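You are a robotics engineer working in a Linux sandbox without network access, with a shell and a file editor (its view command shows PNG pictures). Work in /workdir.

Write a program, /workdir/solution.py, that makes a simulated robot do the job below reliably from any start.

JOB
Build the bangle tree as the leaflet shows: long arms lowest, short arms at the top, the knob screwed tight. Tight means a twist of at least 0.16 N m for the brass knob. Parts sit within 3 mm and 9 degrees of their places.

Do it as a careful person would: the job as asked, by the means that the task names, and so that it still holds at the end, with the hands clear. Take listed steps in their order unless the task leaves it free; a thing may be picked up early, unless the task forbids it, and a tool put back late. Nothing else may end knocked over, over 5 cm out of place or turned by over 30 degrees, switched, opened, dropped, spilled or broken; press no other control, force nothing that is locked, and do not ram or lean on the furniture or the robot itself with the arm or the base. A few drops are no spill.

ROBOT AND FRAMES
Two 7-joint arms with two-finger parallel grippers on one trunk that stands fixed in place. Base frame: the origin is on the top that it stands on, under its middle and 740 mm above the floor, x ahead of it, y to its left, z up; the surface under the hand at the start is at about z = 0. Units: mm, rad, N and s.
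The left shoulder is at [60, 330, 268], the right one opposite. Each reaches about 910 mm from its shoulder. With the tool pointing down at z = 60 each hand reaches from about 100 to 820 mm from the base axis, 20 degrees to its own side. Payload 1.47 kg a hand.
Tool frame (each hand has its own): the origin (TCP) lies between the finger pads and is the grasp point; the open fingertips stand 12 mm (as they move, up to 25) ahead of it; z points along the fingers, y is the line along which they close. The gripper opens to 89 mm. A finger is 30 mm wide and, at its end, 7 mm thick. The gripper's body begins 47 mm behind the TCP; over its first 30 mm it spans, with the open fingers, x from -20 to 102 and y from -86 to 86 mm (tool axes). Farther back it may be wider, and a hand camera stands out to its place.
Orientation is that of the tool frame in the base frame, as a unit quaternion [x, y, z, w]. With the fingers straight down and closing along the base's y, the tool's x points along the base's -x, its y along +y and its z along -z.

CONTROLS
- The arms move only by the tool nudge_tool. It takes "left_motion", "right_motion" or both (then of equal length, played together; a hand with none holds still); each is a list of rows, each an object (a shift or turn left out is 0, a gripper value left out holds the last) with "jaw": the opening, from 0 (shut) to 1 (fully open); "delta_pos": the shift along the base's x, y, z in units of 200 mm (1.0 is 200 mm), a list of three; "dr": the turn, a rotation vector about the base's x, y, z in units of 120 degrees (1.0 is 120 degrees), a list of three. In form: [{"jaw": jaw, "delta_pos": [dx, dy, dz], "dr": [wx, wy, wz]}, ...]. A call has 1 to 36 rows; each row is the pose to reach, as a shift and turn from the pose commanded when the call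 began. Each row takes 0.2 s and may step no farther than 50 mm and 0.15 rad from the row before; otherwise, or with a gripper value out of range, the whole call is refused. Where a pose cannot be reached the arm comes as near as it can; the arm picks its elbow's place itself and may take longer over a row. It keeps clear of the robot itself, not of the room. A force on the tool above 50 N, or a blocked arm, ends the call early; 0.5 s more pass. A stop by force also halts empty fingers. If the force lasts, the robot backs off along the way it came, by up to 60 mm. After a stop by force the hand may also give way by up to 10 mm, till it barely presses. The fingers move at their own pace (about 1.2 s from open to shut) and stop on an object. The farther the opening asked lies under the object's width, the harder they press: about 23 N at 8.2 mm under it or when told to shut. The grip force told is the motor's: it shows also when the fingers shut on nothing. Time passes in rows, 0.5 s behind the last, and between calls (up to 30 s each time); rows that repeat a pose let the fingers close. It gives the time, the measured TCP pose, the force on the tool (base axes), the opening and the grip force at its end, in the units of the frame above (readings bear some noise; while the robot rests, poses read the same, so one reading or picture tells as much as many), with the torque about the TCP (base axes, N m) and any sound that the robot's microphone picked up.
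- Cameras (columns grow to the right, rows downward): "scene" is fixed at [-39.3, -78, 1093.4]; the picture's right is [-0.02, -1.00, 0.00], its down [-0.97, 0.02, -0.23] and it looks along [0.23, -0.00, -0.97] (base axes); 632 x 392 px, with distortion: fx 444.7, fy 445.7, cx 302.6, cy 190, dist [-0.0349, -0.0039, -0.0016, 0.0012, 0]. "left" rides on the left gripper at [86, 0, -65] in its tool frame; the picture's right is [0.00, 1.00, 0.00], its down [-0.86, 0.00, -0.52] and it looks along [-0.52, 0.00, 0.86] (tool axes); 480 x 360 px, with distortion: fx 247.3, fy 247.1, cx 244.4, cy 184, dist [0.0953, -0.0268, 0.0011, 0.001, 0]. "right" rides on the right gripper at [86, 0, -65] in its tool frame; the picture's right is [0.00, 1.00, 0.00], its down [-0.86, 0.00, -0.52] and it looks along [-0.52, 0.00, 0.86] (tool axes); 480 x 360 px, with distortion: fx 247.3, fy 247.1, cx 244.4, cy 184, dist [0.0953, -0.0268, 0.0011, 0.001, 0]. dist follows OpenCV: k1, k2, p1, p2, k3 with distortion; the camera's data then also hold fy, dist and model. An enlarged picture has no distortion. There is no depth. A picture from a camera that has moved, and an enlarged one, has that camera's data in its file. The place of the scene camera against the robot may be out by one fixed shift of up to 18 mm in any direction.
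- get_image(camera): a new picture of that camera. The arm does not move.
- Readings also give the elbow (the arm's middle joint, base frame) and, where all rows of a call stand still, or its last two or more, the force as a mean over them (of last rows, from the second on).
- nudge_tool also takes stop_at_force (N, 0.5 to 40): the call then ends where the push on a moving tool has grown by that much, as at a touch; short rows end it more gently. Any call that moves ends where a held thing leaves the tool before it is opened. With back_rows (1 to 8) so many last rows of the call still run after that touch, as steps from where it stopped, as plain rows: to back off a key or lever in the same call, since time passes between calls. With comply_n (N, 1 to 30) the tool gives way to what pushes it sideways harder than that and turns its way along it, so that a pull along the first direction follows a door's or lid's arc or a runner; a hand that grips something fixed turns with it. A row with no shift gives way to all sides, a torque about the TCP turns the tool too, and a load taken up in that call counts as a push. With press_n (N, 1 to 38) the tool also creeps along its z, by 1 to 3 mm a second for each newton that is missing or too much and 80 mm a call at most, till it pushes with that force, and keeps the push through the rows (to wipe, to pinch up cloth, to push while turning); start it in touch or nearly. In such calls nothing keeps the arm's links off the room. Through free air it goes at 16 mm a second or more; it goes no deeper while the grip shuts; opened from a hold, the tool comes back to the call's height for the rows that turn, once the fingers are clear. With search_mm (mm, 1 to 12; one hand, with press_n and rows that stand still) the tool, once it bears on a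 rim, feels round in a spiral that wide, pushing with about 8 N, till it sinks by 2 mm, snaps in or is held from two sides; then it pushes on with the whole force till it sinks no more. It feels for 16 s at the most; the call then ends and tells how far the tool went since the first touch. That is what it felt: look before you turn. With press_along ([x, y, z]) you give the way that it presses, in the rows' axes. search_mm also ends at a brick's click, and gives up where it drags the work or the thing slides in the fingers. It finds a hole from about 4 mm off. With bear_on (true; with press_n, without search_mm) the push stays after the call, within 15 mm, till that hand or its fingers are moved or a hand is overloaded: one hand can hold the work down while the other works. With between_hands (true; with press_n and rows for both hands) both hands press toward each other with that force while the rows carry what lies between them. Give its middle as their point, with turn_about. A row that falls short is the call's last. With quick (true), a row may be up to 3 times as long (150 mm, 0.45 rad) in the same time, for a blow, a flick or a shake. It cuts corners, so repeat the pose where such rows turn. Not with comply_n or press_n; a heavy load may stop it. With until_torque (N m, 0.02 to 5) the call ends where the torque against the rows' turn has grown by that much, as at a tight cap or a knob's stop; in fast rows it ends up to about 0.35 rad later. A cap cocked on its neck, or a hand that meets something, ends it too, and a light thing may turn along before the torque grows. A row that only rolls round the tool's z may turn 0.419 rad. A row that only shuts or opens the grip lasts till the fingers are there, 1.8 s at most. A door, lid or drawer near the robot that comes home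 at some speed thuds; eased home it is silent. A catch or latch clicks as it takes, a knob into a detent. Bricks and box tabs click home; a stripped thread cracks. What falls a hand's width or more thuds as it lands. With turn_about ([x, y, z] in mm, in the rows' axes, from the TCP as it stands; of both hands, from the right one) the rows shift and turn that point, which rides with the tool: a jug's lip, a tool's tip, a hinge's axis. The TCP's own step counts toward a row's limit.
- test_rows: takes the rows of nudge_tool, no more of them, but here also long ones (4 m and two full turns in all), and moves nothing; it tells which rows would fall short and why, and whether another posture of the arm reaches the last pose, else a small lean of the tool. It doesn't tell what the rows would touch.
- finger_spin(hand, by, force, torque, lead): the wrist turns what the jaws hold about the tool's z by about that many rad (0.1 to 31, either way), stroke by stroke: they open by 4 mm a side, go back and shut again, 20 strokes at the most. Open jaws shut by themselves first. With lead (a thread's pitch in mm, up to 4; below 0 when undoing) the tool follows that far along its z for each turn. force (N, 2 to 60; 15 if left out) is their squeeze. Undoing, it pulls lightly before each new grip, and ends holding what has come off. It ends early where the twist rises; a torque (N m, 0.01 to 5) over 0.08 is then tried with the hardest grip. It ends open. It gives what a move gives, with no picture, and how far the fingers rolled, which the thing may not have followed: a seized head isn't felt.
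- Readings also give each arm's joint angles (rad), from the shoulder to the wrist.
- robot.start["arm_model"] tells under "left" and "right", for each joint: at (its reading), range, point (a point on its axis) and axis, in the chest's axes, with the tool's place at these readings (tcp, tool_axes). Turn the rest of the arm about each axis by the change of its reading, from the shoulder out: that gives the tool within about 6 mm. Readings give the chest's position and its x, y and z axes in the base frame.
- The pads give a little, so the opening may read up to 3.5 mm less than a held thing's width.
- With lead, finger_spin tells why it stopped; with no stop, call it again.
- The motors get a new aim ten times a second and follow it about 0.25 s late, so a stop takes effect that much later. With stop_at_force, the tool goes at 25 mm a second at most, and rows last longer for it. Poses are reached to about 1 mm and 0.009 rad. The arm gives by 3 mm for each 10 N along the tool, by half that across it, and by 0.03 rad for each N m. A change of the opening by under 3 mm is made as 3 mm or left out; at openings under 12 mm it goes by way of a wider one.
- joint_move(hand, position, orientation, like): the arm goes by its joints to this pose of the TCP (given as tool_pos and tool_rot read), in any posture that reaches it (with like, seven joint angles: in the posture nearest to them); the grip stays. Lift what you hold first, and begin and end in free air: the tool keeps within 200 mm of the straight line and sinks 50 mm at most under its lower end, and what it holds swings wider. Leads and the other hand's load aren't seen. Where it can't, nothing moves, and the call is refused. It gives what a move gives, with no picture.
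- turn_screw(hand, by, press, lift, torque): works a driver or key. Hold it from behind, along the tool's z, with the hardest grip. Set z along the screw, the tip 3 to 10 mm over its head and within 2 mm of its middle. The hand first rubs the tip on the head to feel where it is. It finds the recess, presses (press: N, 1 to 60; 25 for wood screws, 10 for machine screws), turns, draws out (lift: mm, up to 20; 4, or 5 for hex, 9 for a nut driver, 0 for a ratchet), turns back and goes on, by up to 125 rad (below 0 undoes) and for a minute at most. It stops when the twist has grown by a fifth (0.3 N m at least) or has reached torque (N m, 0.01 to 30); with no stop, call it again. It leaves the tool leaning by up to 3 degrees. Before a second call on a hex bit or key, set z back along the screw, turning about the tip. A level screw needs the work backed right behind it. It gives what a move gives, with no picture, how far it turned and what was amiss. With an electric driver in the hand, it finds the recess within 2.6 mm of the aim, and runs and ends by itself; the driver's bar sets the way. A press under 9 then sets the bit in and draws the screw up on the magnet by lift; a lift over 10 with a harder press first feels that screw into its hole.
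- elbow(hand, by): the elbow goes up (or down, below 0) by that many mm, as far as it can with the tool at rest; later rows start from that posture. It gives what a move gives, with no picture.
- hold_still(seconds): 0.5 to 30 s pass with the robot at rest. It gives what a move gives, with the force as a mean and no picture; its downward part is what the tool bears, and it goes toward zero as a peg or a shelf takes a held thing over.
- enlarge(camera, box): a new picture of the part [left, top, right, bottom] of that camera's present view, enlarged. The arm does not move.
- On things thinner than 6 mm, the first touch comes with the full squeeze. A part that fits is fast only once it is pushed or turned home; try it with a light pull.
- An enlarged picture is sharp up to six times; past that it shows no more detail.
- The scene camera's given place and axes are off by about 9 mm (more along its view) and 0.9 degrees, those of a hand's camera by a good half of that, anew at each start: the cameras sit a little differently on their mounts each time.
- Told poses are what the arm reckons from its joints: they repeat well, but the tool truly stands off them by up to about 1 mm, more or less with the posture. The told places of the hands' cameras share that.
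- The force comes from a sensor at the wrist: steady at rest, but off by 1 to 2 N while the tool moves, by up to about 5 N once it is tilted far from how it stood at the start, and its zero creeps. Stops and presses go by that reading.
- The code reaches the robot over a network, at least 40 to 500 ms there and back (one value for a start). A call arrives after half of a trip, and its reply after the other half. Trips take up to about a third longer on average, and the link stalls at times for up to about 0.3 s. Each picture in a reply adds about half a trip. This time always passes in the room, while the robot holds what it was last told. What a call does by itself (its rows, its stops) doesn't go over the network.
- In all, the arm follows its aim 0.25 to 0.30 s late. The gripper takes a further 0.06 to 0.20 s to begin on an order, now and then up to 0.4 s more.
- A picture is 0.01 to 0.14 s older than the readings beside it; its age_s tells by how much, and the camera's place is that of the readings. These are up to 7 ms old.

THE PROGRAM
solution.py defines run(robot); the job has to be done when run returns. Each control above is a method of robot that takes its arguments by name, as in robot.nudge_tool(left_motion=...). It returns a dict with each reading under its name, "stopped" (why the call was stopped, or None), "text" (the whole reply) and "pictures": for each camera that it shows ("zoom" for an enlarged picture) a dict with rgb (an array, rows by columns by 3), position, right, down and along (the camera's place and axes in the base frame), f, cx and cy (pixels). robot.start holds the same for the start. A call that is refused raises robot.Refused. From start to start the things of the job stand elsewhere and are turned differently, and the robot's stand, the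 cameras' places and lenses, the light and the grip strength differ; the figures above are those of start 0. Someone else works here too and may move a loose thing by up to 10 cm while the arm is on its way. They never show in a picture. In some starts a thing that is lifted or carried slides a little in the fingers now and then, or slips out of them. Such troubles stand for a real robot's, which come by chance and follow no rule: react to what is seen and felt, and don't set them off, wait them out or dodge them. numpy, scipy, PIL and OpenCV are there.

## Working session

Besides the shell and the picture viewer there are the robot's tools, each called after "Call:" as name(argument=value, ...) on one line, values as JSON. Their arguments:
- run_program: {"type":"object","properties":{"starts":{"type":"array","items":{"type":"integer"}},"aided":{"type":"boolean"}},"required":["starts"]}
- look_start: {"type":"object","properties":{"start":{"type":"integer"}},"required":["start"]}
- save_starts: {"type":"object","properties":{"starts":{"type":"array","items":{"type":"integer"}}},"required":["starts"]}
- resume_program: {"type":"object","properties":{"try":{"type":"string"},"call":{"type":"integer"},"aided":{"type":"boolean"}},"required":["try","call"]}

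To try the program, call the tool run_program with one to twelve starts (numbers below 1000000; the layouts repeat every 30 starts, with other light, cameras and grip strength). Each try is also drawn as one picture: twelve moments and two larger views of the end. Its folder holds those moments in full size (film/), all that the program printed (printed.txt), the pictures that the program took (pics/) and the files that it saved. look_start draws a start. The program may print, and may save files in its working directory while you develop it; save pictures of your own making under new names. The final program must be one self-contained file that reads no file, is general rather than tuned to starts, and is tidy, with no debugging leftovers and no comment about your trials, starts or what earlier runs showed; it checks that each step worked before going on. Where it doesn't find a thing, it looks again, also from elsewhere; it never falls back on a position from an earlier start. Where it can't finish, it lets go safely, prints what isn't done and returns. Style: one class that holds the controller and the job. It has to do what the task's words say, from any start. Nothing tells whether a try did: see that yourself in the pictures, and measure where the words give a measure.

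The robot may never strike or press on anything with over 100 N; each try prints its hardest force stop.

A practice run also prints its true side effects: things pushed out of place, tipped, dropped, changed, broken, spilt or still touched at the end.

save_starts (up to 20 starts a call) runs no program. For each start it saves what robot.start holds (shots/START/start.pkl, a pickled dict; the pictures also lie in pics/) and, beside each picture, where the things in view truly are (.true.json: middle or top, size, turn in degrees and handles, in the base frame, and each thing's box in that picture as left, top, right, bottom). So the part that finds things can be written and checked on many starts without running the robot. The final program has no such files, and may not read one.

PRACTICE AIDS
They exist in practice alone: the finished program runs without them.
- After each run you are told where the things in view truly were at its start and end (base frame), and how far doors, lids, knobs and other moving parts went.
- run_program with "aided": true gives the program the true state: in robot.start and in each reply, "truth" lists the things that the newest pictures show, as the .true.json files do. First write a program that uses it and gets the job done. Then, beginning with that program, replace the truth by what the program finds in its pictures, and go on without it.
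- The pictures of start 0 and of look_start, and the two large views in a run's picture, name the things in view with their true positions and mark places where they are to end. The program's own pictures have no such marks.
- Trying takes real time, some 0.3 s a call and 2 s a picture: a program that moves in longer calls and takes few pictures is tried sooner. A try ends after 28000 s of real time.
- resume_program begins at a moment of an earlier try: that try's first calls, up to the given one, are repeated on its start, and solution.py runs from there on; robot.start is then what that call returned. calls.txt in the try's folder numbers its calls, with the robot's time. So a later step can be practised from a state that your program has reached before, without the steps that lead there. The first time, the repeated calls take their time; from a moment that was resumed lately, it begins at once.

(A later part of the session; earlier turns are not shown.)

```bash
cd /workdir; cat dev/src/d_find.py dev/src/e_paths.py dev/src/f_room.py
```

```text
# ------------------------------------------------------------------ finding things

def round_kind(model, colour, count, rings, turns, width, floor):
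    return Record(shape=model, colour=colour, count=count, rings=rings, turns=turns, width=width, floor=floor, length=0)


def arm_kind(length, colour):
    return Record(shape=arm_shape(length), colour=colour, count=4, rings=None, width=8.0, floor=3.0, length=length)


# rings: the radii and the height of circles to look for; width and floor: where the fingers take it.
KINDS = {
    "foot": round_kind(foot_shape(), "white", 1, ((74.7,), 15.6), range(0, 90, 15), 8.9, 150.0),
    "dish": round_kind(dish_shape(), "white", 1, ((56.0,), 13.0), (0,), 30.0, 15.0),
    "spool": round_kind(spool_shape(), "white", 2, ((24.0, 7.0), 32.0), (0,), 47.5, 2.5),
    "pale hub": round_kind(hub_shape(0), "wood", 2, ((29.0,), 11.0), range(0, 90, 9), 58.0, 2.5),
    "dark hub": round_kind(hub_shape(45), "dark", 1, ((29.0,), 11.0), range(0, 90, 9), 58.0, 2.5),
    "knob": round_kind(knob_shape(), "brass", 1, ((23.0,), 3.9), (0,), 29.0, 6.5),
    "long arm": arm_kind(103, "green"),
    "medium arm": arm_kind(84, "pink"),
    "short arm": arm_kind(65, "blue"),
}
ON_TABLE = (20, 20, 3, 0.01, 0.01, 0.3)


def tints(view):
    """Per pixel log(red / green), log(blue / green) and log(green), each less that of the table top."""
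    if "tints" not in view.fields:
        logs = np.log(cv2.GaussianBlur(view.rgb.astype(np.float32), (0, 0), 0.8) + 4)
        result = np.dstack([logs[..., 0] - logs[..., 1], logs[..., 2] - logs[..., 1], logs[..., 1]])
        places = np.argwhere(np.ones(result.shape[:2], bool))[::7]
        pixels, wood = result[places[:, 0], places[:, 1]], np.array([0.22, -0.32, 0])
        near = np.where(on_plane(view, places[:, ::-1], 0)[:, 0] < 500, 1, 0.02)
        for width in (0.09, 0.07, 0.05, 0.04, 0.04):
            weights = near * np.exp(-0.5 * (norm(pixels[:, :2] - wood[:2], axis=1) / width) ** 2) + 1e-12
            wood = weights @ pixels / weights.sum()
        view.fields["tints"] = result - wood.astype(np.float32)
    return view.fields["tints"]


def colour_mask(view, colour):
    red, blue, light = np.moveaxis(tints(view), 2, 0)
    return {"green": (red < -0.22) & (blue < -0.2 - 1.1 * red) & (blue > -0.15),
            "blue": (red < -0.28) & (blue > 0.4),
            "pink": (red > -0.06) & (red < 0.22) & (blue > 0.17) & (light > -0.55),
            "white": (red < -0.08) & (red > -0.4) & (blue > 0.15) & (light > -0.3),
            "brass": (blue < -0.15) & (red > -0.2),
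            "dark": (blue > 0.05) & (red > -0.15) & (light < -0.2),
            "wood": np.hypot(red, blue) < 0.15}[colour]


def outline(view, kind, frame):
    """The pixels that a part covers."""
    mask = np.zeros(view.rgb.shape[:2], np.uint8)
    for corners in KINDS[kind].shape.pieces:
        pixels = project(view, carry(frame, corners))[0].clip(-2000, 2000)
        cv2.fillConvexPoly(mask, cv2.convexHull(np.round(pixels * 8).astype(np.int32)), 1, shift=3)
    return mask > 0


def ring_guesses(view, radii, height):
    """Places where circles of these radii show at that height."""
    scale, eye = 1.5, view.frame[:3, 3]
    rows, columns = view.rgb.shape[:2]
    span = on_plane(view, list(product((0, columns), (0, rows))), height)[:, :2].clip(eye[:2] - 550, eye[:2] + 550)
    xs, ys = (np.arange(low, high, scale) for low, high in zip(span.min(0), span.max(0)))
    grid = np.dstack([*np.meshgrid(xs, ys), np.full((len(ys), len(xs)), height)])
    pixels = project(view, grid)[0].astype(np.float32)
    flat = cv2.remap(view.rgb, pixels, None, cv2.INTER_LINEAR, borderMode=cv2.BORDER_REPLICATE)
    field, grain = edge_field(Record(rgb=flat, fields={}), 1.0)
    field = field[..., :2] / (field[..., 2:] + 4 * grain)
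    half = int(radii[0] / scale) + 3
    x, y = np.meshgrid(*[np.arange(-half, half + 1) * scale] * 2)
    kernel = sum(np.exp(-0.5 * ((np.hypot(x, y) - radius) / 1.2) ** 2) / radius for radius in radii)
    angle = 2 * np.arctan2(y, x)
    scores = sum(cv2.filter2D(field[..., i], -1, kernel * part / kernel.sum(), borderType=cv2.BORDER_CONSTANT)
                 for i, part in enumerate((np.cos(angle), np.sin(angle))))
    peaks = (scores == cv2.dilate(scores, np.ones((21, 21)))) & (scores > 0.25)
    return [pose((*place[:2], 0)) for place in grid[peaks][np.argsort(-scores[peaks])[:8]]]


def blob_guesses(view, colour, areas):
    """The middle and the long axis of each patch of that colour with an area (mm2) in that range."""
    count, labels = cv2.connectedComponents(colour_mask(view, colour).astype(np.uint8))
    guesses = []
    for label in np.flatnonzero(np.bincount(labels.ravel())[1:] > 25) + 1:
        points = on_plane(view, np.argwhere(labels == label)[:, ::-1], 12)
        if areas[0] < len(points) * (project(view, points.mean(0))[1] / view.f) ** 2 < areas[1]:
            middle, sides, angle = cv2.minAreaRect(points[:, :2].astype(np.float32))
            guesses.append(pose((*middle, 0), angle + 90 * (sides[1] > sides[0])))
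    return guesses


def looks_right(view, kind, frame):
    """Whether the picture has the part's colour there, wood around it, and for a spool its dark bore."""
    inside = outline(view, kind, frame)
    if inside.sum() < 40 or colour_mask(view, KINDS[kind].colour)[inside].mean() < 0.3:
        return False
    around = (cv2.dilate(inside.astype(np.uint8), np.ones((15, 15))) > 0) & ~inside
    if (colour_mask(view, "wood") & (tints(view)[..., 2] > -0.7))[around].mean() < 0.4:
        return False
    if kind != "spool":
        return True
    bore, face = (np.median(lookup(tints(view)[..., 2], project(view, carry(frame, ring(radius, 32)))[0][None]))
                  for radius in (3, 16))
    return bore < face - 0.15


def recognise(view, kind, guesses, reach):
    """The fit of a part that stands on the table near one of these poses, or None if it isn't plainly there."""
    model = KINDS[kind].shape
    frame, score = search(view, model, guesses, reach)
    if score < 0.45:
        return None
    result = fit([view], model, frame, ON_TABLE, width=2.5)
    share = result.count / max(len(visible_edges(view, model, result.frame, whole=True)[0]), 1)
    result.merit = score * share
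    return result if share > 0.45 and looks_right(view, kind, result.frame) else None


def spot(view, kinds):
    """The parts of these kinds that a picture shows standing on the table."""
    found = []
    for kind in kinds:
        about = KINDS[kind]
        if about.rings:
            guesses, turns, reach = ring_guesses(view, *about.rings), about.turns, 12 if "hub" in kind else 3
        else:
            guesses = blob_guesses(view, about.colour, (5 * about.length, 40 * about.length))
            turns, reach = [flip + turn for flip in (0, 180) for turn in range(-12, 13, 3)], 12
        for guess in guesses:
            inside = outline(view, kind, guess)
            if inside.sum() >= 40 and colour_mask(view, about.colour)[inside].mean() > 0.15:
                seen = recognise(view, kind, [guess @ pose(yaw=turn) for turn in turns], reach)
                found += [Record(kind=kind, frame=levelled(seen.frame), merit=seen.merit)] if seen else []
    return found


def levelled(frame):
    return pose((*frame[:2, 3], 0), heading(frame[:, 0]))


def merge(sightings):
    """One part for each cluster of sightings; of each kind the most convincing ones, as many as there are."""
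    parts = []
    for seen in sorted(sightings, key=lambda seen: -seen.merit):
        same = [part for part in parts if norm(part.frame[:2, 3] - seen.frame[:2, 3]) < 25]
        if not same:
            parts.append(Record(**vars(seen)))
        elif same[0].kind == seen.kind:
            same[0].merit += 0.3 * seen.merit
    parts.sort(key=lambda part: -part.merit)
    return [part for kind in KINDS for part in [part for part in parts if part.kind == kind][:KINDS[kind].count]]


def adjoint(frame):
    """Turns a small motion in the axes of `frame` into the same motion in the axes that it is given in."""
    turn = frame[:3, :3]
    return np.block([[turn, np.cross(frame[:3, 3], turn.T).T], [np.zeros((3, 3)), turn]])


def calibrate(views, parts):
    """For each hand the correction of its camera's told pose that makes the views agree on the parts."""
    hands = sorted({view.hand for view in views})
    spreads = np.r_[[8, 8, 8, 0.015, 0.015, 0.015] * len(hands), [0.3, 0.3, 0.3, 6e-4, 6e-4, 6e-4] * len(views),
                    [30, 30, 0.2, 0.002, 0.002, 0.5] * len(parts)]
    slot = np.eye(len(spreads)).reshape(-1, 6, len(spreads))
    slopes, errors = [], []
    for (i, view), (j, part) in product(enumerate(views, len(hands)), enumerate(parts, len(hands) + len(views))):
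        seen = recognise(view, part.kind, [part.frame], 14)
        if seen:
            root = np.linalg.cholesky(seen.information + 1e-9 * np.eye(6)).T
            slopes.append(root @ (slot[j] - adjoint(inv(seen.frame) @ view.frame) @ (slot[hands.index(view.hand)] + slot[i])))
            errors.append(root @ to_vector(inv(part.frame) @ seen.frame))
    slopes, errors = np.reshape(slopes, (-1, 6, len(spreads))), np.reshape(errors, (-1, 6))
    weights = np.ones(len(errors))
    for _ in range(8):
        weighted = slopes * weights[:, None, None]
        change = np.linalg.solve(np.tensordot(weighted, slopes, ((0, 1), (0, 1))) + np.diag(spreads ** -2.0),
                                 np.tensordot(errors, weighted))
        weights = 1 / (1 + ((slopes @ change - errors) ** 2).sum(1) / 6)
    return dict(zip(hands, map(from_vector, change.reshape(-1, 6))))


# ------------------------------------------------------------------ paths

BASES = {"left": np.array([60.0, 330.0]), "right": np.array([60.0, -330.0])}
SHOULDER_HEIGHT, WRIST = 268.0, (0.0, 0.0, -247.0)
CAMERA = pose((86.3, 0, -65.2)) @ pose(pitch=-31.1) @ pose(yaw=90)


def tool_pose(place, yaw, lean=0.0):
    """Fingers down, the camera toward `yaw`, the gripper's body leaning toward the camera's side."""
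    return pose(place, yaw, lean, 180)


def tool_yaw(tool):
    return heading(tool[:3, 1]) + 90


def between(a, b, share):
    turn = Rotation.from_matrix(b[:3, :3] @ a[:3, :3].T).as_rotvec()
    result = from_vector(np.r_[0, 0, 0, turn * share]) @ a
    result[:3, 3] = a[:3, 3] + (b[:3, 3] - a[:3, 3]) * share
    return result


def gap(a, b):
    """The distance and the angle between two poses."""
    step = to_vector(inv(a) @ b)
    return norm(step[:3]), norm(step[3:])


def polar(base, tool):
    """Radius, bearing, height and the camera's direction against that bearing, about an arm's base."""
    offset = tool[:2, 3] - base
    return np.array([norm(offset), heading(offset), tool[2, 3], wrap(tool_yaw(tool) - heading(offset))])


def swing(base, a, b):
    """Poses from a to b that go round the arm's base and never turn the camera through the wrist's stop."""
    first, last = polar(base, a), polar(base, b)
    slants = [pose(yaw=-tool_yaw(tool)) @ shifted(tool, -tool[:3, 3]) for tool in (a, b)]
    count = int(max(abs(last - first) / (14, 800 / max(first[0], last[0]), np.inf, 7))) + 2
    poses = []
    for share in np.arange(1, count + 1) / count:
        radius, bearing, height, twist = first + (last - first) * share
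        place = carry(pose((*base, height), bearing), (radius, 0, 0))
        poses.append(pose(place, bearing + twist) @ between(*slants, share))
    return poses


def strain(hand, tool):
    """A rough measure of how awkward a pose is for an arm; 100 and more is out of the question."""
    wrist = carry(tool, WRIST) - (*BASES[hand], SHOULDER_HEIGHT)
    radius, bearing, _, twist = polar(BASES[hand], tool)
    twist = max(abs(twist), abs(wrap(tool_yaw(tool) - heading(wrist))))
    limits = ((norm(wrist[:2]), 320, 175), (radius, 240, 90), (norm(wrist), 560, 715), (twist, 60, 181), (abs(bearing), 75, 135))
    shares = [max(0.0, (value - easy) / (limit - easy)) for value, easy, limit in limits]
    return sum(3 * share ** 2 + 100 * (share > 1) for share in shares)


def paced(poses, stride):
    """Poses for one row each along a path, easing in and out."""
    lengths = [max(far / stride, angle / 0.13, 1e-6) for far, angle in map(gap, poses[:-1], poses[1:])]
    marks = np.r_[0, np.cumsum(lengths)]
    count = int(np.ceil(marks[-1])) + (2 if marks[-1] > 0.3 else 0)
    speeds = np.minimum(np.minimum(np.arange(count), np.arange(count)[::-1]) + 1, 3)
    places = np.interp(np.cumsum(speeds) / speeds.sum() * marks[-1], marks, np.arange(len(poses)))
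    legs = np.minimum(places.astype(int), len(poses) - 2)
    return [between(poses[leg], poses[leg + 1], place - leg) for leg, place in zip(legs, places)]


def as_rows(start, poses):
    return [{"delta_pos": ((goal[:3, 3] - start[:3, 3]) / 200).tolist(),
             "dr": (Rotation.from_matrix(goal[:3, :3] @ start[:3, :3].T).as_rotvec() / np.radians(120)).tolist()}
            for goal in poses]


# ------------------------------------------------------------------ what stands in the way

CELL, ORIGIN, GRID = 2.0, np.array([-240.0, -1260.0]), (570, 1050)
MARGINS = (2, 4, 8, 14)


def cells(points):
    index = np.round((points[..., :2] - ORIGIN) / CELL).astype(int).clip(0, np.array(GRID) - 1)
    return index[..., 0], index[..., 1]


def disc(radius):
    x, y = np.mgrid[-radius:radius + 1, -radius:radius + 1]
    return (np.hypot(x, y) <= radius + 0.3).astype(np.uint8)


def stamp(bodies):
    """A map of heights under convex bodies given by their corners."""
    heights = np.zeros(GRID, np.float32)
    for corners in sorted(bodies, key=lambda corners: corners[:, 2].max()):
        pixels = np.round((corners[:, 1::-1] - ORIGIN[::-1]) / CELL * 8).astype(np.int32)
        cv2.fillConvexPoly(heights, cv2.convexHull(pixels), float(corners[:, 2].max()), shift=3)
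    return heights


def large_patches(mask, area):
    _, labels, sizes, _ = cv2.connectedComponentsWithStats(mask.astype(np.uint8), connectivity=4)
    return np.isin(labels, 1 + np.flatnonzero(sizes[1:, cv2.CC_STAT_AREA] > area))


def bare_table(view, parts):
    """The pixels that show the table top, or parts of the job on it."""
    wood = colour_mask(view, "wood") & (edge_field(view, 0.8)[0][..., 2] < 0.005)
    known = cv2.dilate(np.any([outline(view, part.kind, part.frame) for part in parts], 0).astype(np.uint8), disc(6))
    return large_patches(cv2.morphologyEx(wood | known, cv2.MORPH_OPEN, disc(2)), 2500)


def map_room(views, parts):
    """Heights of what is no part of the job, and where the table is bare.

    Boards lean back; the rest stands upright, and is boxed in by groups since some of it has the table's colour.
    """
    grid = np.dstack([*np.indices(GRID) * CELL + ORIGIN[:, None, None], np.zeros(GRID)])
    bare, seen = np.zeros(GRID, bool), np.zeros(GRID, bool)
    for view in views:
        pixels = project(view, grid)[0]
        bare |= lookup(bare_table(view, parts).astype(np.float32), pixels) > 0.9
        seen |= lookup(np.ones(view.rgb.shape[:2], np.float32), pixels) > 0.9
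    top = np.argwhere(large_patches(bare, 15000))
    table = cv2.fillConvexPoly(np.zeros(GRID, np.uint8), cv2.convexHull(top[:, ::-1].astype(np.int32)), 1)
    table = cv2.erode(table, disc(6)) > 0
    ahead = np.maximum.accumulate(table, 0) & (grid[..., 0] > 470)
    covered = (seen & ~bare & (table | ahead) & (grid[..., 0] > 160)).astype(np.uint8)
    covered = cv2.morphologyEx(covered, cv2.MORPH_OPEN, disc(6))
    boards = cv2.dilate(cv2.morphologyEx(covered, cv2.MORPH_OPEN, disc(30)), disc(14)) * covered * ahead
    rise = 2.0 * CELL * np.cumsum(np.maximum.accumulate(boards, 0), 0)
    groups = cv2.connectedComponents(cv2.dilate(covered * (rise == 0), disc(14)))[1] * covered * (rise == 0)
    for group in np.unique(groups)[1:]:
        rows, columns = np.nonzero(groups == group)
        covered[rows.min():rows.max() + 1, columns.min():columns.max() + 1] = 1
    heights = np.where(rise > 0, np.minimum(rise + 10, 300), 100 * covered)
    return heights.astype(np.float32), table & bare


def tip_lead(opening):
    """How far the fingertips stand ahead of the grasp point."""
    return np.interp(opening, (0, 8, 27, 58, 89), (24.0, 24.2, 23.8, 20.5, 11.6))


def finger_bodies(opening):
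    """The two fingers as convex bodies in the tool frame: pad, backing and linkage."""
    inner, tip = opening / 2, tip_lead(opening)
    knee_y, knee_z = (np.interp(opening, (8, 27, 58, 89), values) for values in ((56, 64, 76, 87), (-38, -43, -54, -69)))
    finger = [box((-15.5, 15.5), (inner, inner + 7), (tip - 41, tip)),
              box((-8, 8), (inner + 7, inner + 13.5), (tip - 45, tip - 10)),
              box((-16, 16), (inner + 1, inner + 18), (tip - 37, -47)),
              np.r_[box((-8, 8), (inner + 12,), (tip - 36,)), box((-8, 8), (40, knee_y), (knee_z + 3, knee_z - 15))]]
    return finger + [corners * (1, -1, 1) for corners in finger]


HAND_BODIES = [
    np.r_[box((-26, 26), (-50, 50), (-47,)), box((-37, 37), (-53, 53), (-150,))],
    box((-58, -30), (-25, 25), (-120, -82)),
    np.r_[box((35,), (-6, 6), (-128, -119)), box((82,), (-6, 6), (-97, -86))],
    np.array([(x, y, z) for y in (-14, 14) for x, z in ((75, -77), (98, -65), (110, -86), (92, -98))], float),
    drum(48, -290, -150),
]


def skin(bodies, spacing):
    """Points all over the surface of convex bodies."""
    points = []
    for corners in bodies:
        for a, b, c in corners[ConvexHull(corners).simplices]:
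            count = int(max(norm(a - b), norm(b - c), norm(c - a)) / spacing) + 2
            u, v = np.tril_indices(count + 1)
            points.append(a + np.outer(u, b - a) / count + np.outer(v, c - b) / count)
    points = np.vstack(points)
    return points[np.unique(np.round(points / spacing * 1.3), axis=0, return_index=True)[1]]


@lru_cache(None)
def tool_skin(opening):
    return np.r_[skin(finger_bodies(opening), 4), skin(HAND_BODIES, 7)]


@lru_cache(None)
def part_skin(kind):
    return skin(KINDS[kind].shape.pieces, 5)


def grown(heights):
    """The map of heights grown by each of the margins."""
    maps = [cv2.dilate(heights, disc(round(margin / CELL))) for margin in MARGINS]
    return [np.where(heights > 0, heights + margin, 0) for heights, margin in zip(maps, MARGINS)]


def clearance(maps, points):
    """The widest of the margins that the points keep from everything, or 0."""
    index, kept = cells(points), 0
    for margin, heights in zip(MARGINS, maps):
        if (points[:, 2] < heights[index]).any():
            break
        kept = margin
    return kept


def arch(path, points, heights):
    """The path raised, in one rise and one fall, so that these points of the tool pass over the heights."""
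    needed = []
    for tool in path:
        placed = carry(tool, points)
        needed.append(tool[2, 3] + max(0, (np.maximum(heights[cells(placed)], MARGINS[-1]) - placed[:, 2]).max()))
    needed = np.array(needed)
    needed = np.maximum(needed, np.maximum(np.r_[needed[1:], 0], np.r_[0, needed[:-1]]))
    levels = np.minimum(np.maximum.accumulate(needed), np.maximum.accumulate(needed[::-1])[::-1])
    return [shifted(tool, (level - tool[2, 3]) * UP) for tool, level in zip(path, levels)]
```

```bash
cd /workdir; cat dev/wrap.py dev/job_probe.py dev/lib.py dev/l.sh dev/v.py dev/mk.sh; ls runs | tail -8; ls
```

```text
# ======== practice wrapper
import pickle, time, traceback, os
np.set_printoptions(precision=2, suppress=True, linewidth=200)
LOG = open("log.txt", "w")
def log(*a):
    print(*a, file=LOG, flush=True)
def brief(T):
    e = Rotation.from_matrix(T[:3, :3]).as_euler("ZYX", degrees=True)
    return "[%.1f %.1f %.1f|%.1f %.1f %.1f]" % (*T[:3, 3], *e)
def delta(a, b):
    v = to_vector(inv(a) @ b); return "(%.2f %.2f %.2f|%.2f %.2f %.2f)" % (*v[:3], *np.degrees(v[3:]))
def overlay(view, model, T, blockers):
    if not hasattr(view, "im"): view.im = np.ascontiguousarray(view.rgb[:, :, ::-1]).copy()
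    P, N = visible_edges(view, model, T, blockers)
    if len(P) < 2: return
    uv, z = project(view, P); o, w = edge_offsets(view, P, N, 1.0)
    for u, oo, ww in zip(uv, o, w):
        c = (0, 255, 0) if ww > 0.2 and abs(oo) < max(1, 0.2 * view.f / z.mean()) else (0, 0, 255)
        cv2.circle(view.im, tuple(int(round(x * 16)) for x in u), 12, c, -1, cv2.LINE_AA, 4)
    cv2.imwrite("v%03d.jpg" % view.number, view.im)
_fit = fit
QUIET = [0]
def fit(views, model, frame, spread, prior=None, blockers=(), width=1.5):
    r = _fit(views, model, frame, spread, prior, blockers, width)
    if not QUIET[0]:
        name = [k for k in KINDS if KINDS[k].shape is model]
        log("      fit", [getattr(v, "number", -1) for v in views], name[:1], "share %.2f n %d" % (r.share, r.count), delta(frame, r.frame), brief(r.frame))
        for v in views:
            if hasattr(v, "number"): overlay(v, model, r.frame, blockers)
    return r
def _quiet(f):
    def g(*a, **k):
        QUIET[0] += 1
        try: return f(*a, **k)
        finally: QUIET[0] -= 1
    return g
spot, calibrate, recognise = _quiet(spot), _quiet(calibrate), _quiet(recognise)
class Dev(TreeBuilder):
    shots = 0; calls = 0
    def call(self, control, **a):
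        super().call(control, **a); r = self.reply; h = self.hand
        if control == "hold_still": return
        n = len(a.get(h + "_motion", []))
        extra = "|".join(l for l in r["text"].split("\n") if l and not l.startswith(("left_", "right_", "chest", "time_s", "left joints", "right joints")))
        log("    t%.1f" % r["time_s"], h[0], control[:5], n, brief(self.tool()), "F", np.round(r[h + "_contact_force"], 1), "o", r[h + "_opening"], "j3 %.1f j7 %.1f e %.0f" % (r[h + "_joint angles"][2], r[h + "_joint angles"][6], r[h + "_elbow"][2]), extra[:300])
    def play(self, poses, **o):
        ok = super().play(poses, **o)
        g = self.tool()[:3, 3] - poses[-1][:3, 3]
        log("        off", g, "%.2f deg" % np.degrees(gap(self.tool(), poses[-1])[1]))
        return ok
    def look(self, corners=None):
        v = super().look(corners); self.shots += 1; v.number = self.shots
        self.kept.append({k: getattr(v, k) for k in ("rgb", "f", "centre", "frame", "hand", "blockers", "number")})
        return v
    kept = []
    def in_reach(self, stops):
        ok = super().in_reach(stops)
        if not ok: log("    not in reach", [brief(s) for s in stops[-1:]])
        return ok
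    def choose(self, parts, goals, *a, **k):
        t = time.process_time(); p = super().choose(parts, goals, *a, **k)
        log("  plan", p.part.kind, p.hand, "cost %.1f" % p.cost, "take", brief(p.part.frame @ p.grasp), "give", brief(p.goal @ p.grasp), "cpu %.1f" % (time.process_time() - t))
        return p
    def recover(self):
        log("RECOVER", traceback.format_exc().strip().split("\n")[-1][:200]); return super().recover()
    def add(self, *step):
        save_state(self); log("STEP", step, "t", self.reply["time_s"], "call", self.robot.n); return super().add(*step)
    def survey(self):
        t = time.process_time(); super().survey()
        log("survey cpu %.0f" % (time.process_time() - t), {h: to_vector(m) * [1, 1, 1, 57.3, 57.3, 57.3] for h, m in self.mounts.items()})
        for p in (self.foot, *self.loose): log("  ", p.kind, brief(p.frame), "%.2f" % p.merit)
        print({k[:6]: n for k in KINDS for n in [sum(p.kind == k for p in (self.foot, *self.loose))] if n != KINDS[k].count})
        pickle.dump(dict(room=self.room.astype(np.float16), table=self.table, parts=[(p.kind, p.frame) for p in (self.foot, *self.loose)], mounts=self.mounts, n=self.shots), open("survey.pkl", "wb"))
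class Proxy:
    def __init__(self, robot): self.r = robot; self.n = 0; self.wall = {}; self.start = robot.start; self.Refused = robot.Refused
    def __getattr__(self, name):
        def f(**k):
            t = time.time(); self.n += 1
            try: return getattr(self.r, name)(**k)
            finally:
                w = self.wall.setdefault(name, [0, 0.0]); w[0] += 1; w[1] = round(w[1] + time.time() - t, 1)
        return f
def save_state(d):
    os.makedirs("states", exist_ok=True)
    S = {k: v for k, v in vars(d).items() if k not in ("robot", "kept", "insist")}
    S["room"] = d.room.astype(np.float16); S["reply"] = {k: v for k, v in d.reply.items() if k != "pictures"}
    pickle.dump(S, open("states/%d.pkl" % d.robot.n, "wb"))
RESUME = None
def run(robot):
    robot = Proxy(robot)
    if RESUME:
        d = Dev.__new__(Dev); vars(d).update(pickle.load(open("/workdir/runs/%s/states/%d.pkl" % RESUME, "rb")))
        d.robot = robot; d.room = d.room.astype(np.float32); robot.n = RESUME[1]
    else:
        d = Dev(robot)
    t = time.time()
    try:
        JOB(d)
    except Exception:
        log(traceback.format_exc()[-700:]); print(traceback.format_exc().strip().split("\n")[-1][:200])
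    pickle.dump(d.kept, open("views.pkl", "wb"))
    log("wall", round(time.time() - t), "cpu", round(time.process_time()), robot.wall)
    print("t", d.reply["time_s"], "built", len(d.built))
def JOB(d):
    if not RESUME: return d.build()
    for step in STEPS[len(d.built):]: d.insist(d.add, *step)
    d.park()
def release(self):
    part = self.load; m = KINDS[part.kind].shape
    def see(tag):
        T = self.foot.frame @ part.seat
        v = self.look(carry(T, m.corners * 1.3)); log("SEE", tag, "F", self.reply[self.hand + "_contact_force"], self.reply[self.hand + "_moment"]); fit([v], m, self.tool() @ part.grip if tag == "held" else T, (.5, 1, .5, .01, .05, .02))
    if KINDS[part.kind].length: see("held")
    self.set_jaws(KINDS[self.load.kind].width + RELEASE_ROOM)
    if KINDS[part.kind].length: see("open")
    self.load = None
    self.rise(30)
Dev.release = release
import glob,pickle,json,sys,time
sys.path.insert(0,'/workdir/dev')
for _f in sorted(glob.glob('/workdir/dev/src/*.py')): exec(compile(open(_f).read(),_f,'exec'))
np.set_printoptions(precision=2,suppress=True,linewidth=170)
def camT(p):
    T=np.eye(4); M=np.c_[p['right'],p['down'],p['along']]; u,_,v=np.linalg.svd(M); T[:3,:3]=u@v; T[:3,3]=p['position']; return T
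def mkview(p,X=np.eye(4)):
    return Record(rgb=p['rgb'],f=p['f'],centre=np.array([p['cx'],p['cy']]),frame=camT(p)@X,told=camT(p),fields={},blockers=[])
def toolT(p,q):
    T=np.eye(4); T[:3,:3]=Rotation.from_quat(q).as_matrix(); T[:3,3]=p; return T
def draw(view,items,k=1,txt=None,blockers=()):
    im=cv2.resize(np.ascontiguousarray(view.rgb[:,:,::-1]),None,fx=k,fy=k,interpolation=cv2.INTER_CUBIC)
    for model,T in items:
        P,N=visible_edges(view,model,T,blockers)
        if not len(P): continue
        uv,z=project(view,P); o,w=edge_offsets(view,P,N,1.0)
        for u,oo,ww in zip(uv,o,w):
            c=(0,255,0) if ww>0.2 and abs(oo)<max(1,0.2*view.f/z.mean()) else (0,0,255)
            cv2.circle(im,tuple(int(round(((x+0.5)*k-0.5)*16)) for x in u),16,c,-1,cv2.LINE_AA,4)
    if txt: cv2.putText(im,txt,(4,16),0,0.5,(0,255,255),1,cv2.LINE_AA)
    return im
def tile(ims,cols,out):
    H=max(i.shape[0] for i in ims); W=max(i.shape[1] for i in ims); T=[]
    for i in ims:
        c=np.zeros((H,W,3),np.uint8); c[:i.shape[0],:i.shape[1]]=i; T.append(c)
    while len(T)%cols: T.append(np.zeros_like(T[0]))
    cv2.imwrite(out,np.vstack([np.hstack(T[i:i+cols]) for i in range(0,len(T),cols)]))
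def loadviews(n,s,fix=True):
    run=f'/workdir/runs/{n:03d}_start{s}'; V={k['number']:Record(**k,fields={}) for k in pickle.load(open(run+'/views.pkl','rb'))}
    S=pickle.load(open(run+'/survey.pkl','rb'))
    if fix:
        for i,v in V.items():
            if i<=S.get('n',9): v.frame=v.frame@S['mounts'][v.hand]
    return V,S
def offline(n,s):
    S=pickle.load(open(f'/workdir/runs/{n:03d}_start{s}/survey.pkl','rb'))
    b=TreeBuilder(Record(start={'pictures':{'left':None,'right':None}})); b.hand='right'
    b.room=S['room'].astype(np.float32); b.table=S['table']; P=[Record(kind=k,frame=f) for k,f in S['parts']]; b.foot=P[0]; b.loose=P[1:]
    return b
def showmap(H,table,parts):
    im=cv2.applyColorMap((np.sqrt(H/300).clip(0,1)*255).astype(np.uint8),cv2.COLORMAP_JET); im[H==0]=90; im[(table>0)&(H==0)]=255
    S=stamp([carry(p.frame,c) for p in parts for c in KINDS[p.kind].shape.pieces]); im[S>0]=(0,0,0)
    return np.ascontiguousarray(im[::-1,::-1][60:500,150:950])
#!/bin/bash
# l.sh run start [from-pattern] [lines]
f=$(printf "/workdir/runs/%03d_start%s/log.txt" $1 $2)
grep -v "^        off" $f | sed -n "/${3:-^STEP}/,\$p" | sed 's/ \+/ /g; s/stopped in row/STOP/; s/([a-z]* hand): the force on the tool changed.*//; s/-0\.0\b/0/g; s/\b0\.0\b/0/g; s/0\.00/0/g; s/nudge //' | cut -c1-${W:-175} | head -${4:-100}
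import sys,cv2,glob,os,numpy as np
run=glob.glob(f'/workdir/runs/{int(sys.argv[1]):03d}_start'+(sys.argv[2]))[0]
import pickle
ims=[]; K=None
for a in sys.argv[3:]:
    raw=a.endswith('r'); n=int(a.rstrip('r')); im=None if raw or not os.path.exists(f"{run}/v{n:03d}.jpg") else cv2.imread(f'{run}/v{n:03d}.jpg')
    if im is None:
        K=K or {k['number']:k for k in pickle.load(open(run+'/views.pkl','rb'))}; im=np.ascontiguousarray(K[n]['rgb'][:,:,::-1])
    cv2.putText(im,a,(4,16),0,0.6,(0,255,255),2); ims.append(im)
cols=3 if len(ims)>4 or len(ims)==3 else 2
cols=min(cols,len(ims))
while len(ims)%cols: ims.append(ims[0]*0)
cv2.imwrite('/workdir/pics/a.png',np.vstack([np.hstack(ims[i:i+cols]) for i in range(0,len(ims),cols)]))
#!/bin/bash
cd /workdir; cat dev/src/*.py > solution.py
if [ "$1" != final ]; then cat dev/wrap.py >> solution.py; [ -n "$1" ] && cat "$1" >> solution.py; fi
python3 -c "import ast;ast.parse(open('/workdir/solution.py').read())"
014_start0
015_start0
016_start0
017_start0
018_start0
019_start0
020_start0
020_start2
dev
pics
runs
shots
solution.py
start0
```

```bash
cd /workdir; W=200 dev/l.sh 20 0 "long arm" 130
```

```text
 long arm [390.1 70.4 0|3.2 0 0] 1.71
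 long arm [454.5 -16.1 0|-112.9 0 0] 1.71
 long arm [468.6 153.6 0|3.9 0 0] 1.66
 long arm [541.1 239.1 0|170.5 0 0] 1.30
 medium arm [121.9 -6.4 0|-1.1 0 0] 1.28
 medium arm [120.4 59.9 0|17.9 0 0] 1.27
 medium arm [425.0 264.9 0|-115.6 0 0] 1.20
 medium arm [331.6 296.3 0|-159.1 0 0] 0.97
 short arm [225.7 81.6 0|-28.6 0 0] 1.47
 short arm [347.8 143.2 0|47.5 0 0] 1.27
 short arm [237.0 200.7 0|38.0 0 0] 0.96
 short arm [172.5 279.3 0|5.6 0 0] 0.86
 t125.8 r 11 [310.8 -110.8 259.9|100.0 -30.8 -179.9] F [ 0.1 0. -0.3] o 13.5 j3 0.4 j7 -1.8 e 524 
 fit [14, 15] ['foot'] share 0.98 n 211 (-0.22 -0.08 -0.04|-0.02 0.09 0.69) [303.0 -73.4 0|57.6 0.1 0]
STEP ('dish', 16, 0) t 128.6 call 53
 plan dish right cost 2.1 take [432.1 -247.2 43.0|75.0 40.0 180.0] give [307.5 -59.0 59.0|72.6 40.0 180.0] cpu 1.1
 t132.2 r 1 [310.4 -110.8 260.0|100.0 -30.8 180.0] F [ 0.1 0.1 -0.4] o 44.0 j3 0.4 j7 -1.8 e 524 
 t136.0 r 15 [433.6 -244.8 97.3|75.2 40.0 -180.0] F [0.1 0.1 0.2] o 43.5 j3 2.0 j7 -0.9 e 501 
 fit [16] ['dish'] share 0.93 n 393 (0.13 0.82 1.07|0.05 0 0) [428.8 -262.4 1.1|0 0 0]
 t139.0 r 3 [433.6 -245.3 77.7|75.2 40.0 -179.9] F [-0.1 0.3 0.3] o 43.5 j3 2.1 j7 -0.9 e 492 
 t141.2 r 7 [434.0 -245.6 42.7|75.2 40.0 -179.9] F [-0.3 0.5 0.1] o 43.5 j3 2.1 j7 -0.9 e 474 
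 t142.8 r 1 [433.8 -245.6 42.7|75.2 40.0 -179.9] F [-0.8 0.4 0.5] o 32.0 j3 2.1 j7 -0.9 e 474 
 t146.7 r 15 [309.5 -54.0 249.5|72.8 40.1 -180.0] F [-0.2 0. -0.8] o 32.0 j3 2.0 j7 -0.6 e 524 
 fit [17] ['dish'] share 0.87 n 215 (0.98 -0.29 -0.01|0.09 -0.05 0) [305.3 -71.3 207.6|-2.4 0 0]
 fit [17] ['foot'] share 0.98 n 158 (-0.39 0.31 0|0.03 0.01 0.21) [302.5 -73.6 0|57.8 0 0]
 t149.2 r 1 [307.9 -55.2 244.3|72.8 40.0 -180.0] F [-0.2 0.4 -0.2] o 32.0 j3 2.0 j7 -0.6 e 525 
 fit [18] ['dish'] share 0.88 n 217 (0 -0.04 -0.01|-0.01 -0 -0) [303.2 -72.0 202.9|-2.4 0 0]
 fit [18] ['foot'] share 0.95 n 143 (-0.19 0.29 -0|0.03 0.01 0.15) [302.6 -73.4 0|57.8 0 0]
 t151.8 r 1 [308.0 -54.7 240.4|72.9 40.1 -179.9] F [-0.2 0.1 -0.3] o 32.0 j3 2.0 j7 -0.6 e 524 
 t156.6 r 20 [308.2 -55.5 217.3|72.9 40.1 -179.9] F [-0.1 0.7 -0.4] o 32.0 j3 2.0 j7 -0.6 e 522 
 t163.8 r 32 [308.0 -55.3 60.1|72.9 40.0 -179.8] F [-0.4 0.1 -0.5] o 32.0 j3 2.2 j7 -0.6 e 468 
 t165.5 r 4 [307.9 -55.3 58.7|72.9 40.1 -179.9] F [-0.5 0.2 0.5] o 32.0 j3 2.2 j7 -0.6 e 467 STOP 4 
 t167.2 r 1 [307.9 -55.3 58.7|72.9 40.1 -179.9] F [-0.5 0.2 0.1] o 39.2 j3 2.2 j7 -0.6 e 467 
 t168.6 r 3 [307.9 -54.9 88.7|72.9 40.1 -179.9] F [-0.2 0. 0. ] o 39.2 j3 2.2 j7 -0.6 e 480 
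 t172.5 r 14 [311.8 -23.7 193.5|80.2 7.8 180.0] F [ 0.1 -0.2 0.2] o 39.2 j3 2.0 j7 -0.2 e 554 
 fit [19] ['foot'] share 0.83 n 462 (0 0.60 0.18|0.05 -0.02 0.02) [302.5 -73.1 0.2|57.6 0 0]
 fit [19] ['dish'] share 0.83 n 341 (0.10 0.80 0.02|0.24 -0.09 -0) [302.6 -72.3 16.0|-2.4 -0.1 0.2]
STEP ('pale hub', 56, 0) t 173.8 call 78
 plan pale hub right cost 1.4 take [312.6 -223.6 28.2|19.1 40.0 180.0] give [315.6 -73.6 84.2|-2.4 40.0 180.0] cpu 0.7
 t177.0 r 1 [311.3 -23.6 193.2|80.2 7.9 -180.0] F [ 0. -0.2 0.4] o 72.0 j3 2.0 j7 -0.2 e 554 
 t180.8 r 15 [312.5 -223.3 83.2|19.5 40.0 -179.9] F [-0.3 -0.1 0. ] o 72.0 j3 1.1 j7 0.3 e 529 
 fit [20] ['pale hub'] share 0.92 n 495 (0.94 -1.55 1.22|0 -0.02 -0.19) [300.3 -228.8 1.2|78.9 0 0]
 t183.9 r 3 [312.7 -223.9 63.8|19.1 40.1 -179.7] F [-0.2 -0.1 0.2] o 72.0 j3 1.0 j7 0.3 e 520 
 t186.2 r 8 [312.8 -224.3 28.0|19.1 40.1 -179.7] F [-0.1 0.1 0. ] o 72.0 j3 1.0 j7 0.4 e 501 
 t188.3 r 1 [312.9 -224.4 28.2|19.1 40.0 -179.8] F [-0.3 0.2 0.2] o 57.5 j3 1.0 j7 0.4 e 501 
 t191.8 r 13 [315.5 -72.5 234.8|-1.9 40.2 -179.6] F [ 0.1 0.4 -0.4] o 57.5 j3 1.3 j7 0.7 e 545 
 fit [21] ['pale hub'] share 0.92 n 183 (-0.47 -0.14 -0.40|-0.12 -0.19 0.21) [302.2 -72.9 207.4|58.1 -0.2 0]
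 fit [21] ['foot'] share 0.86 n 185 (0.03 -0.19 1.00|-0 0.01 0.04) [302.7 -73.2 1.0|57.7 0 0]
 t194.5 r 1 [315.9 -73.1 231.3|-2.7 40.1 179.8] F [ 0. 0.2 -0.3] o 57.5 j3 1.3 j7 0.7 e 545 
 fit [22] ['pale hub'] share 0.91 n 182 (0.01 0.01 -0.02|-0.03 0.03 -0.03) [301.9 -72.9 204.2|57.6 0.2 -0.3]
 fit [22] ['foot'] share 0.92 n 185 (-0.06 0.16 0.89|-0 -0 0.07) [302.3 -73.0 0.9|57.7 0 0]
 t197.1 r 1 [315.6 -73.0 226.9|-2.5 40.1 -179.7] F [-0.1 0.3 -0.3] o 57.5 j3 1.3 j7 0.7 e 544 
 t201.8 r 20 [315.4 -73.2 204.5|-2.5 40.2 -179.7] F [-0.4 0.3 -0.4] o 57.5 j3 1.2 j7 0.7 e 540 
 t207.4 r 24 [315.5 -73.3 87.0|-2.5 40.1 -179.7] F [-0.1 -0.1 -0.6] o 57.5 j3 1.0 j7 0.7 e 501 
 t209.1 r 4 [315.7 -73.2 84.2|-2.5 40.2 -179.7] F [-0.8 0.4 0.8] o 57.5 j3 1.0 j7 0.7 e 500 STOP 4 
 t210.5 r 1 [315.7 -73.2 84.2|-2.5 40.2 -179.7] F [-0.1 0.2 0.2] o 66.8 j3 1.0 j7 0.7 e 500 
 t211.9 r 3 [316.0 -72.8 114.5|-2.5 40.1 -179.7] F [ 0.3 0. -0.3] o 66.8 j3 1.1 j7 0.7 e 513 
 t215.2 r 11 [352.8 -72.8 213.7|0.1 8.1 179.5] F [-0.3 -0.1 -0.3] o 66.8 j3 1.1 j7 0.3 e 545 
 fit [23] ['foot'] share 0.81 n 393 (0.08 -0.71 0.40|-0.06 0.03 0.02) [302.0 -73.4 0.4|57.7 0 -0.1]
 fit [23] ['pale hub'] share 0.78 n 373 (-0.11 0.62 -1.12|0.16 0.45 0.04) [301.4 -73.2 54.9|57.7 0.4 0.2]
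STEP ('long arm', 60, 0) t 216.4 call 103
 plan long arm right cost 1.1 take [399.6 70.9 29.9|3.2 12.0 180.0] give [362.7 -111.8 89.9|-32.3 12.0 180.0] cpu 1.1
 t220.2 r 1 [353.5 -72.9 214.1|0.1 8.0 179.6] F [-0.3 -0.1 -0.3] o 22.0 j3 1.1 j7 0.3 e 545 
 t222.8 r 9 [399.9 71.4 84.3|3.3 11.7 179.9] F [0.1 0.2 0. ] o 22.0 j3 2.2 j7 0.3 e 468 
 fit [24] ['long arm'] share 0.92 n 287 (-0.80 0.25 -0.22|0.01 -0.05 0.10) [389.3 70.1 -0.2|3.3 -0.1 0]
 t225.9 r 3 [398.9 71.0 64.3|3.3 12.2 179.9] F [-0.3 -0.1 0.1] o 22.0 j3 2.2 j7 0.3 e 460 
 t228.1 r 7 [398.9 70.1 29.8|3.3 12.2 179.9] F [0.3 0.1 0. ] o 22.0 j3 2.2 j7 0.2 e 445 
 t229.6 r 1 [398.8 70.1 29.8|3.3 12.2 179.9] F [0.3 0.1 0. ] o 8.0 j3 2.2 j7 0.2 e 445 
 t234.2 r 18 [335.0 -154.3 133.8|-32.4 12.2 179.6] F [ 0.4 0.1 -0.2] o 8.0 j3 1.1 j7 0.5 e 531 
 fit [25] ['long arm'] share 0.83 n 90 (-0.02 -1.23 0.02|-0.13 -0 -0.01) [326.9 -149.8 104.2|-32.1 0.1 -0.5]
 fit [25] ['pale hub'] share 0.94 n 364 (0.82 -0.09 0.67|0.03 0.01 0.04) [302.0 -72.5 56.7|57.8 0 0]
 t238.0 r 7 [362.7 -110.5 111.4|-32.1 12.3 -179.8] F [ 0.1 0. -0.6] o 8.0 j3 1.4 j7 0.6 e 546 
 t241.7 r 15 [363.3 -110.5 94.0|-32.1 12.3 -179.8] F [ 0.1 -0.1 -0.1] o 8.0 j3 1.5 j7 0.6 e 546 
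 t242.7 r 1 [363.3 -110.5 94.0|-32.1 12.2 -179.8] F [ 0. -0.1 -0.2] o 8.0 j3 1.5 j7 0.6 e 546 
 t244.5 r 5 [363.2 -110.7 90.2|-32.1 12.3 -179.8] F [ 0.1 -0.1 0.8] o 8.0 j3 1.6 j7 0.6 e 546 
SEE held F [-0.1, 0.2, 0.8] [0, 0.04, 0.02]
 fit [26] ['long arm'] share 0.93 n 100 (0.16 0.08 0.40|-0.14 -0.52 -0.10) [355.2 -106.1 60.6|-32.2 -0.4 -0.1]
 t247.4 r 1 [363.5 -110.8 89.0|-32.1 12.3 -180.0] F [-0.1 0. 0. ] o 17.2 j3 1.6 j7 0.6 e 546 
SEE open F [0, 0.1, 0.1] [-0.01, 0, 0.02]
 fit [27] ['long arm'] share 0.86 n 273 (0.16 0.57 -1.46|-0.28 3.41 0.10) [355.1 -106.4 58.5|-32.2 3.4 -0.3]
 t250.5 r 3 [363.9 -110.2 119.8|-32.1 12.3 -179.8] F [ 0.2 0. -0.2] o 17.2 j3 1.4 j7 0.6 e 545 
 t254.3 r 14 [341.0 -39.8 215.8|39.9 7.7 179.7] F [-0.1 -0.3 0.1] o 17.2 j3 1.2 j7 -0.2 e 551 
 fit [28] ['foot'] share 0.72 n 341 (0.05 -0.21 0.34|-0.03 -0.01 -0.05) [302.2 -73.5 0.3|57.6 0 0]
 fit [28] ['pale hub'] share 0.82 n 307 (-0.55 0.41 -0.24|0.91 0.40 0.05) [301.9 -73.5 55.8|57.7 0.4 0.9]
 fit [28] ['long arm'] share 0.92 n 229 (-0.46 -0.19 -0.90|-0.09 0.31 -0.14) [355.1 -106.7 56.8|-32.5 4.3 -0.1]
STEP ('long arm', 60, 0) t 255.6 call 129
 plan long arm right cost 2.4 take [493.1 155.3 27.2|3.9 0 180.0] give [348.6 0.4 87.2|57.7 0 180.0] cpu 0.5
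 t258.3 r 1 [340.2 -40.1 215.8|39.9 7.8 179.7] F [-0.1 -0.3 0.1] o 22.0 j3 1.2 j7 -0.2 e 551 
 t261.5 r 12 [493.5 155.9 81.8|3.8 0.3 179.9] F [0.4 0.2 0.4] o 22.0 j3 2.2 j7 0.4 e 395 
 fit [29] ['long arm'] share 0.96 n 294 (0.29 -0.08 0.20|0.02 -0.03 0.09) [467.9 153.1 0.2|3.9 0 0]
 t264.6 r 3 [492.4 155.6 62.0|3.9 0.1 179.9] F [0.3 0.1 0.4] o 22.0 j3 2.2 j7 0.4 e 388 
 t266.7 r 7 [492.5 155.3 26.7|3.9 0.1 179.9] F [0. 0.1 0.1] o 22.0 j3 2.3 j7 0.4 e 375 
 t268.3 r 1 [492.4 155.4 26.9|3.9 0.1 179.9] F [0. 0.1 0.1] o 8.0 j3 2.3 j7 0.4 e 375 
 t271.6 r 12 [391.1 -25.4 130.0|57.6 0.1 179.9] F [ 0.2 -0.3 -0.4] o 8.0 j3 1.8 j7 -0.5 e 548 
 fit [30] ['long arm'] share 0.82 n 90 (-0 0.01 -0.01|-0.03 -0.03 -0.04) [377.8 -46.4 104.1|57.7 0 -0.1]
 fit [30] ['pale hub'] share 0.89 n 201 (1.22 -1.10 1.66|0.06 0.01 0.28) [303.5 -73.0 57.7|58.0 0 0.1]
 t275.4 r 7 [349.8 1.3 109.2|57.7 0.1 179.9] F [0.2 0.1 0.2] o 8.0 j3 1.9 j7 -0.4 e 546 
 t278.1 r 15 [349.6 1.0 100.3|57.8 0.4 179.9] F [-0.2 -0.6 -0.3] o 8.0 j3 1.9 j7 -0.5 e 542 STOP 10 
RECOVER RuntimeError: the long arm stuck 12 mm short of its seat
 t282.9 r 20 [492.1 157.5 36.7|4.3 -0.4 179.9] F [ 0. -0.1 0. ] o 8.0 j3 2.2 j7 0.4 e 377 
 t285.6 r 8 [492.9 156.4 26.9|3.8 0.2 -180.0] F [-0.2 0.1 0.3] o 8.0 j3 2.2 j7 0.4 e 372 STOP 8 
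SEE held F [-0.2, -0.1, 0.2] [0, -0.02, 0.01]
 fit [31] ['long arm'] share 0 n 0 (0 0 0|0 -0 0) [468.6 153.9 0|3.8 0 0]
 t288.5 r 1 [493.1 156.1 26.6|3.8 0.1 180.0] F [-0.2 0. 0. ] o 17.2 j3 2.2 j7 0.4 e 372 
SEE open F [-0.2, 0, 0] [0, -0.02, 0.01]
 fit [32] ['long arm'] share 0 n 0 (0 -0 0|0 0 0) [335.5 -20.3 60.0|57.7 0 0]
 t291.4 r 3 [492.8 155.8 57.3|3.8 0 180.0] F [ 0.2 0. -0.4] o 17.2 j3 2.2 j7 0.4 e 385 
STEP ('long arm', 60, 0) t 291.4 call 151
 plan long arm right cost 2.4 take [492.4 154.8 27.4|3.9 0 180.0] give [348.6 0.4 87.2|57.7 0 180.0] cpu 0.7
 t293.7 r 1 [492.7 155.8 56.8|3.8 0.1 -180.0] F [ 0.2 0. -0.5] o 22.5 j3 2.2 j7 0.4 e 385 
 t295.9 r 7 [492.6 154.5 81.9|4.3 0.1 -180.0] F [ 0. -0.2 -0.2] o 22.5 j3 2.2 j7 0.4 e 395 
 fit [33] ['long arm'] share 0.98 n 290 (0.04 0.27 0.05|0.05 -0.03 -0.23) [468.4 153.8 0|3.7 0 0]
 t298.9 r 3 [493.0 155.1 61.8|3.7 0.1 -180.0] F [ 0. -0.1 -0.1] o 22.5 j3 2.2 j7 0.4 e 386 
 t301.0 r 7 [491.9 155.7 26.5|3.7 0.1 -180.0] F [0.1 0. 0.1] o 22.5 j3 2.2 j7 0.4 e 371 
 t302.4 r 1 [492.0 155.7 26.7|3.7 0.1 -180.0] F [0.2 0.1 0.2] o 8.0 j3 2.2 j7 0.4 e 371 
 t305.6 r 12 [390.6 -27.6 130.1|57.6 0.1 -179.8] F [ 0.2 0.2 -0.3] o 8.0 j3 1.8 j7 -0.5 e 546 
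 fit [34] ['long arm'] share 0.77 n 86 (-0 -0.31 -0|-0.05 -0.02 -0.02) [377.9 -47.1 103.4|57.5 -0.1 0.1]
 fit [34] ['pale hub'] share 0.88 n 205 (2.01 -1.15 2.65|0.09 -0 0.19) [304.0 -72.4 58.6|57.9 0 0.1]
 t309.4 r 7 [350.3 0.9 110.4|58.1 0 -179.8] F [-0.1 0.1 0.1] o 8.0 j3 1.8 j7 -0.5 e 544 
 t313.4 r 16 [350.0 1.1 93.2|58.1 0.2 -179.7] F [0.1 0.3 1.4] o 8.0 j3 1.9 j7 -0.5 e 538 
 t314.4 r 1 [350.0 1.1 93.2|58.1 0.2 -179.9] F [-0.1 0. 0.8] o 8.0 j3 1.9 j7 -0.5 e 538 
 t316.2 r 5 [349.9 0.9 88.8|58.0 0.3 -179.8] F [ 0.3 -0.2 1.8] o 8.0 j3 1.9 j7 -0.5 e 536 
SEE held F [0.3, -0.1, 1.5] [-0.06, 0.06, 0.02]
 fit [35] ['long arm'] share 0.66 n 145 (-0.33 -0.54 0.84|0.13 4.50 0.49) [338.2 -20.4 62.7|58.6 4.5 0.3]
 t319.0 r 1 [349.9 0.5 88.5|58.1 0.2 -179.8] F [ 0.2 -0.1 0.2] o 17.2 j3 1.9 j7 -0.5 e 536 
SEE open F [0.1, -0.1, 0.1] [0.02, 0.02, 0.01]
 fit [36] ['long arm'] share 0.50 n 161 (0.44 -0.84 -0.21|-0.51 2.15 -0.45) [336.5 -20.4 59.8|57.3 2.1 -0.5]
 t321.9 r 3 [349.5 0.3 118.1|58.1 0.2 -179.7] F [ 0.1 0.1 -0.2] o 17.2 j3 1.8 j7 -0.5 e 546 
 t326.1 r 15 [349.6 -89.8 215.9|-19.9 7.8 179.9] F [0.4 0.2 0.3] o 17.2 j3 1.1 j7 0.5 e 526 
 fit [37] ['foot'] share 0.71 n 330 (0.01 0.13 0.37|-0.04 0.04 0.06) [302.1 -73.4 0.4|57.7 0 0]
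```

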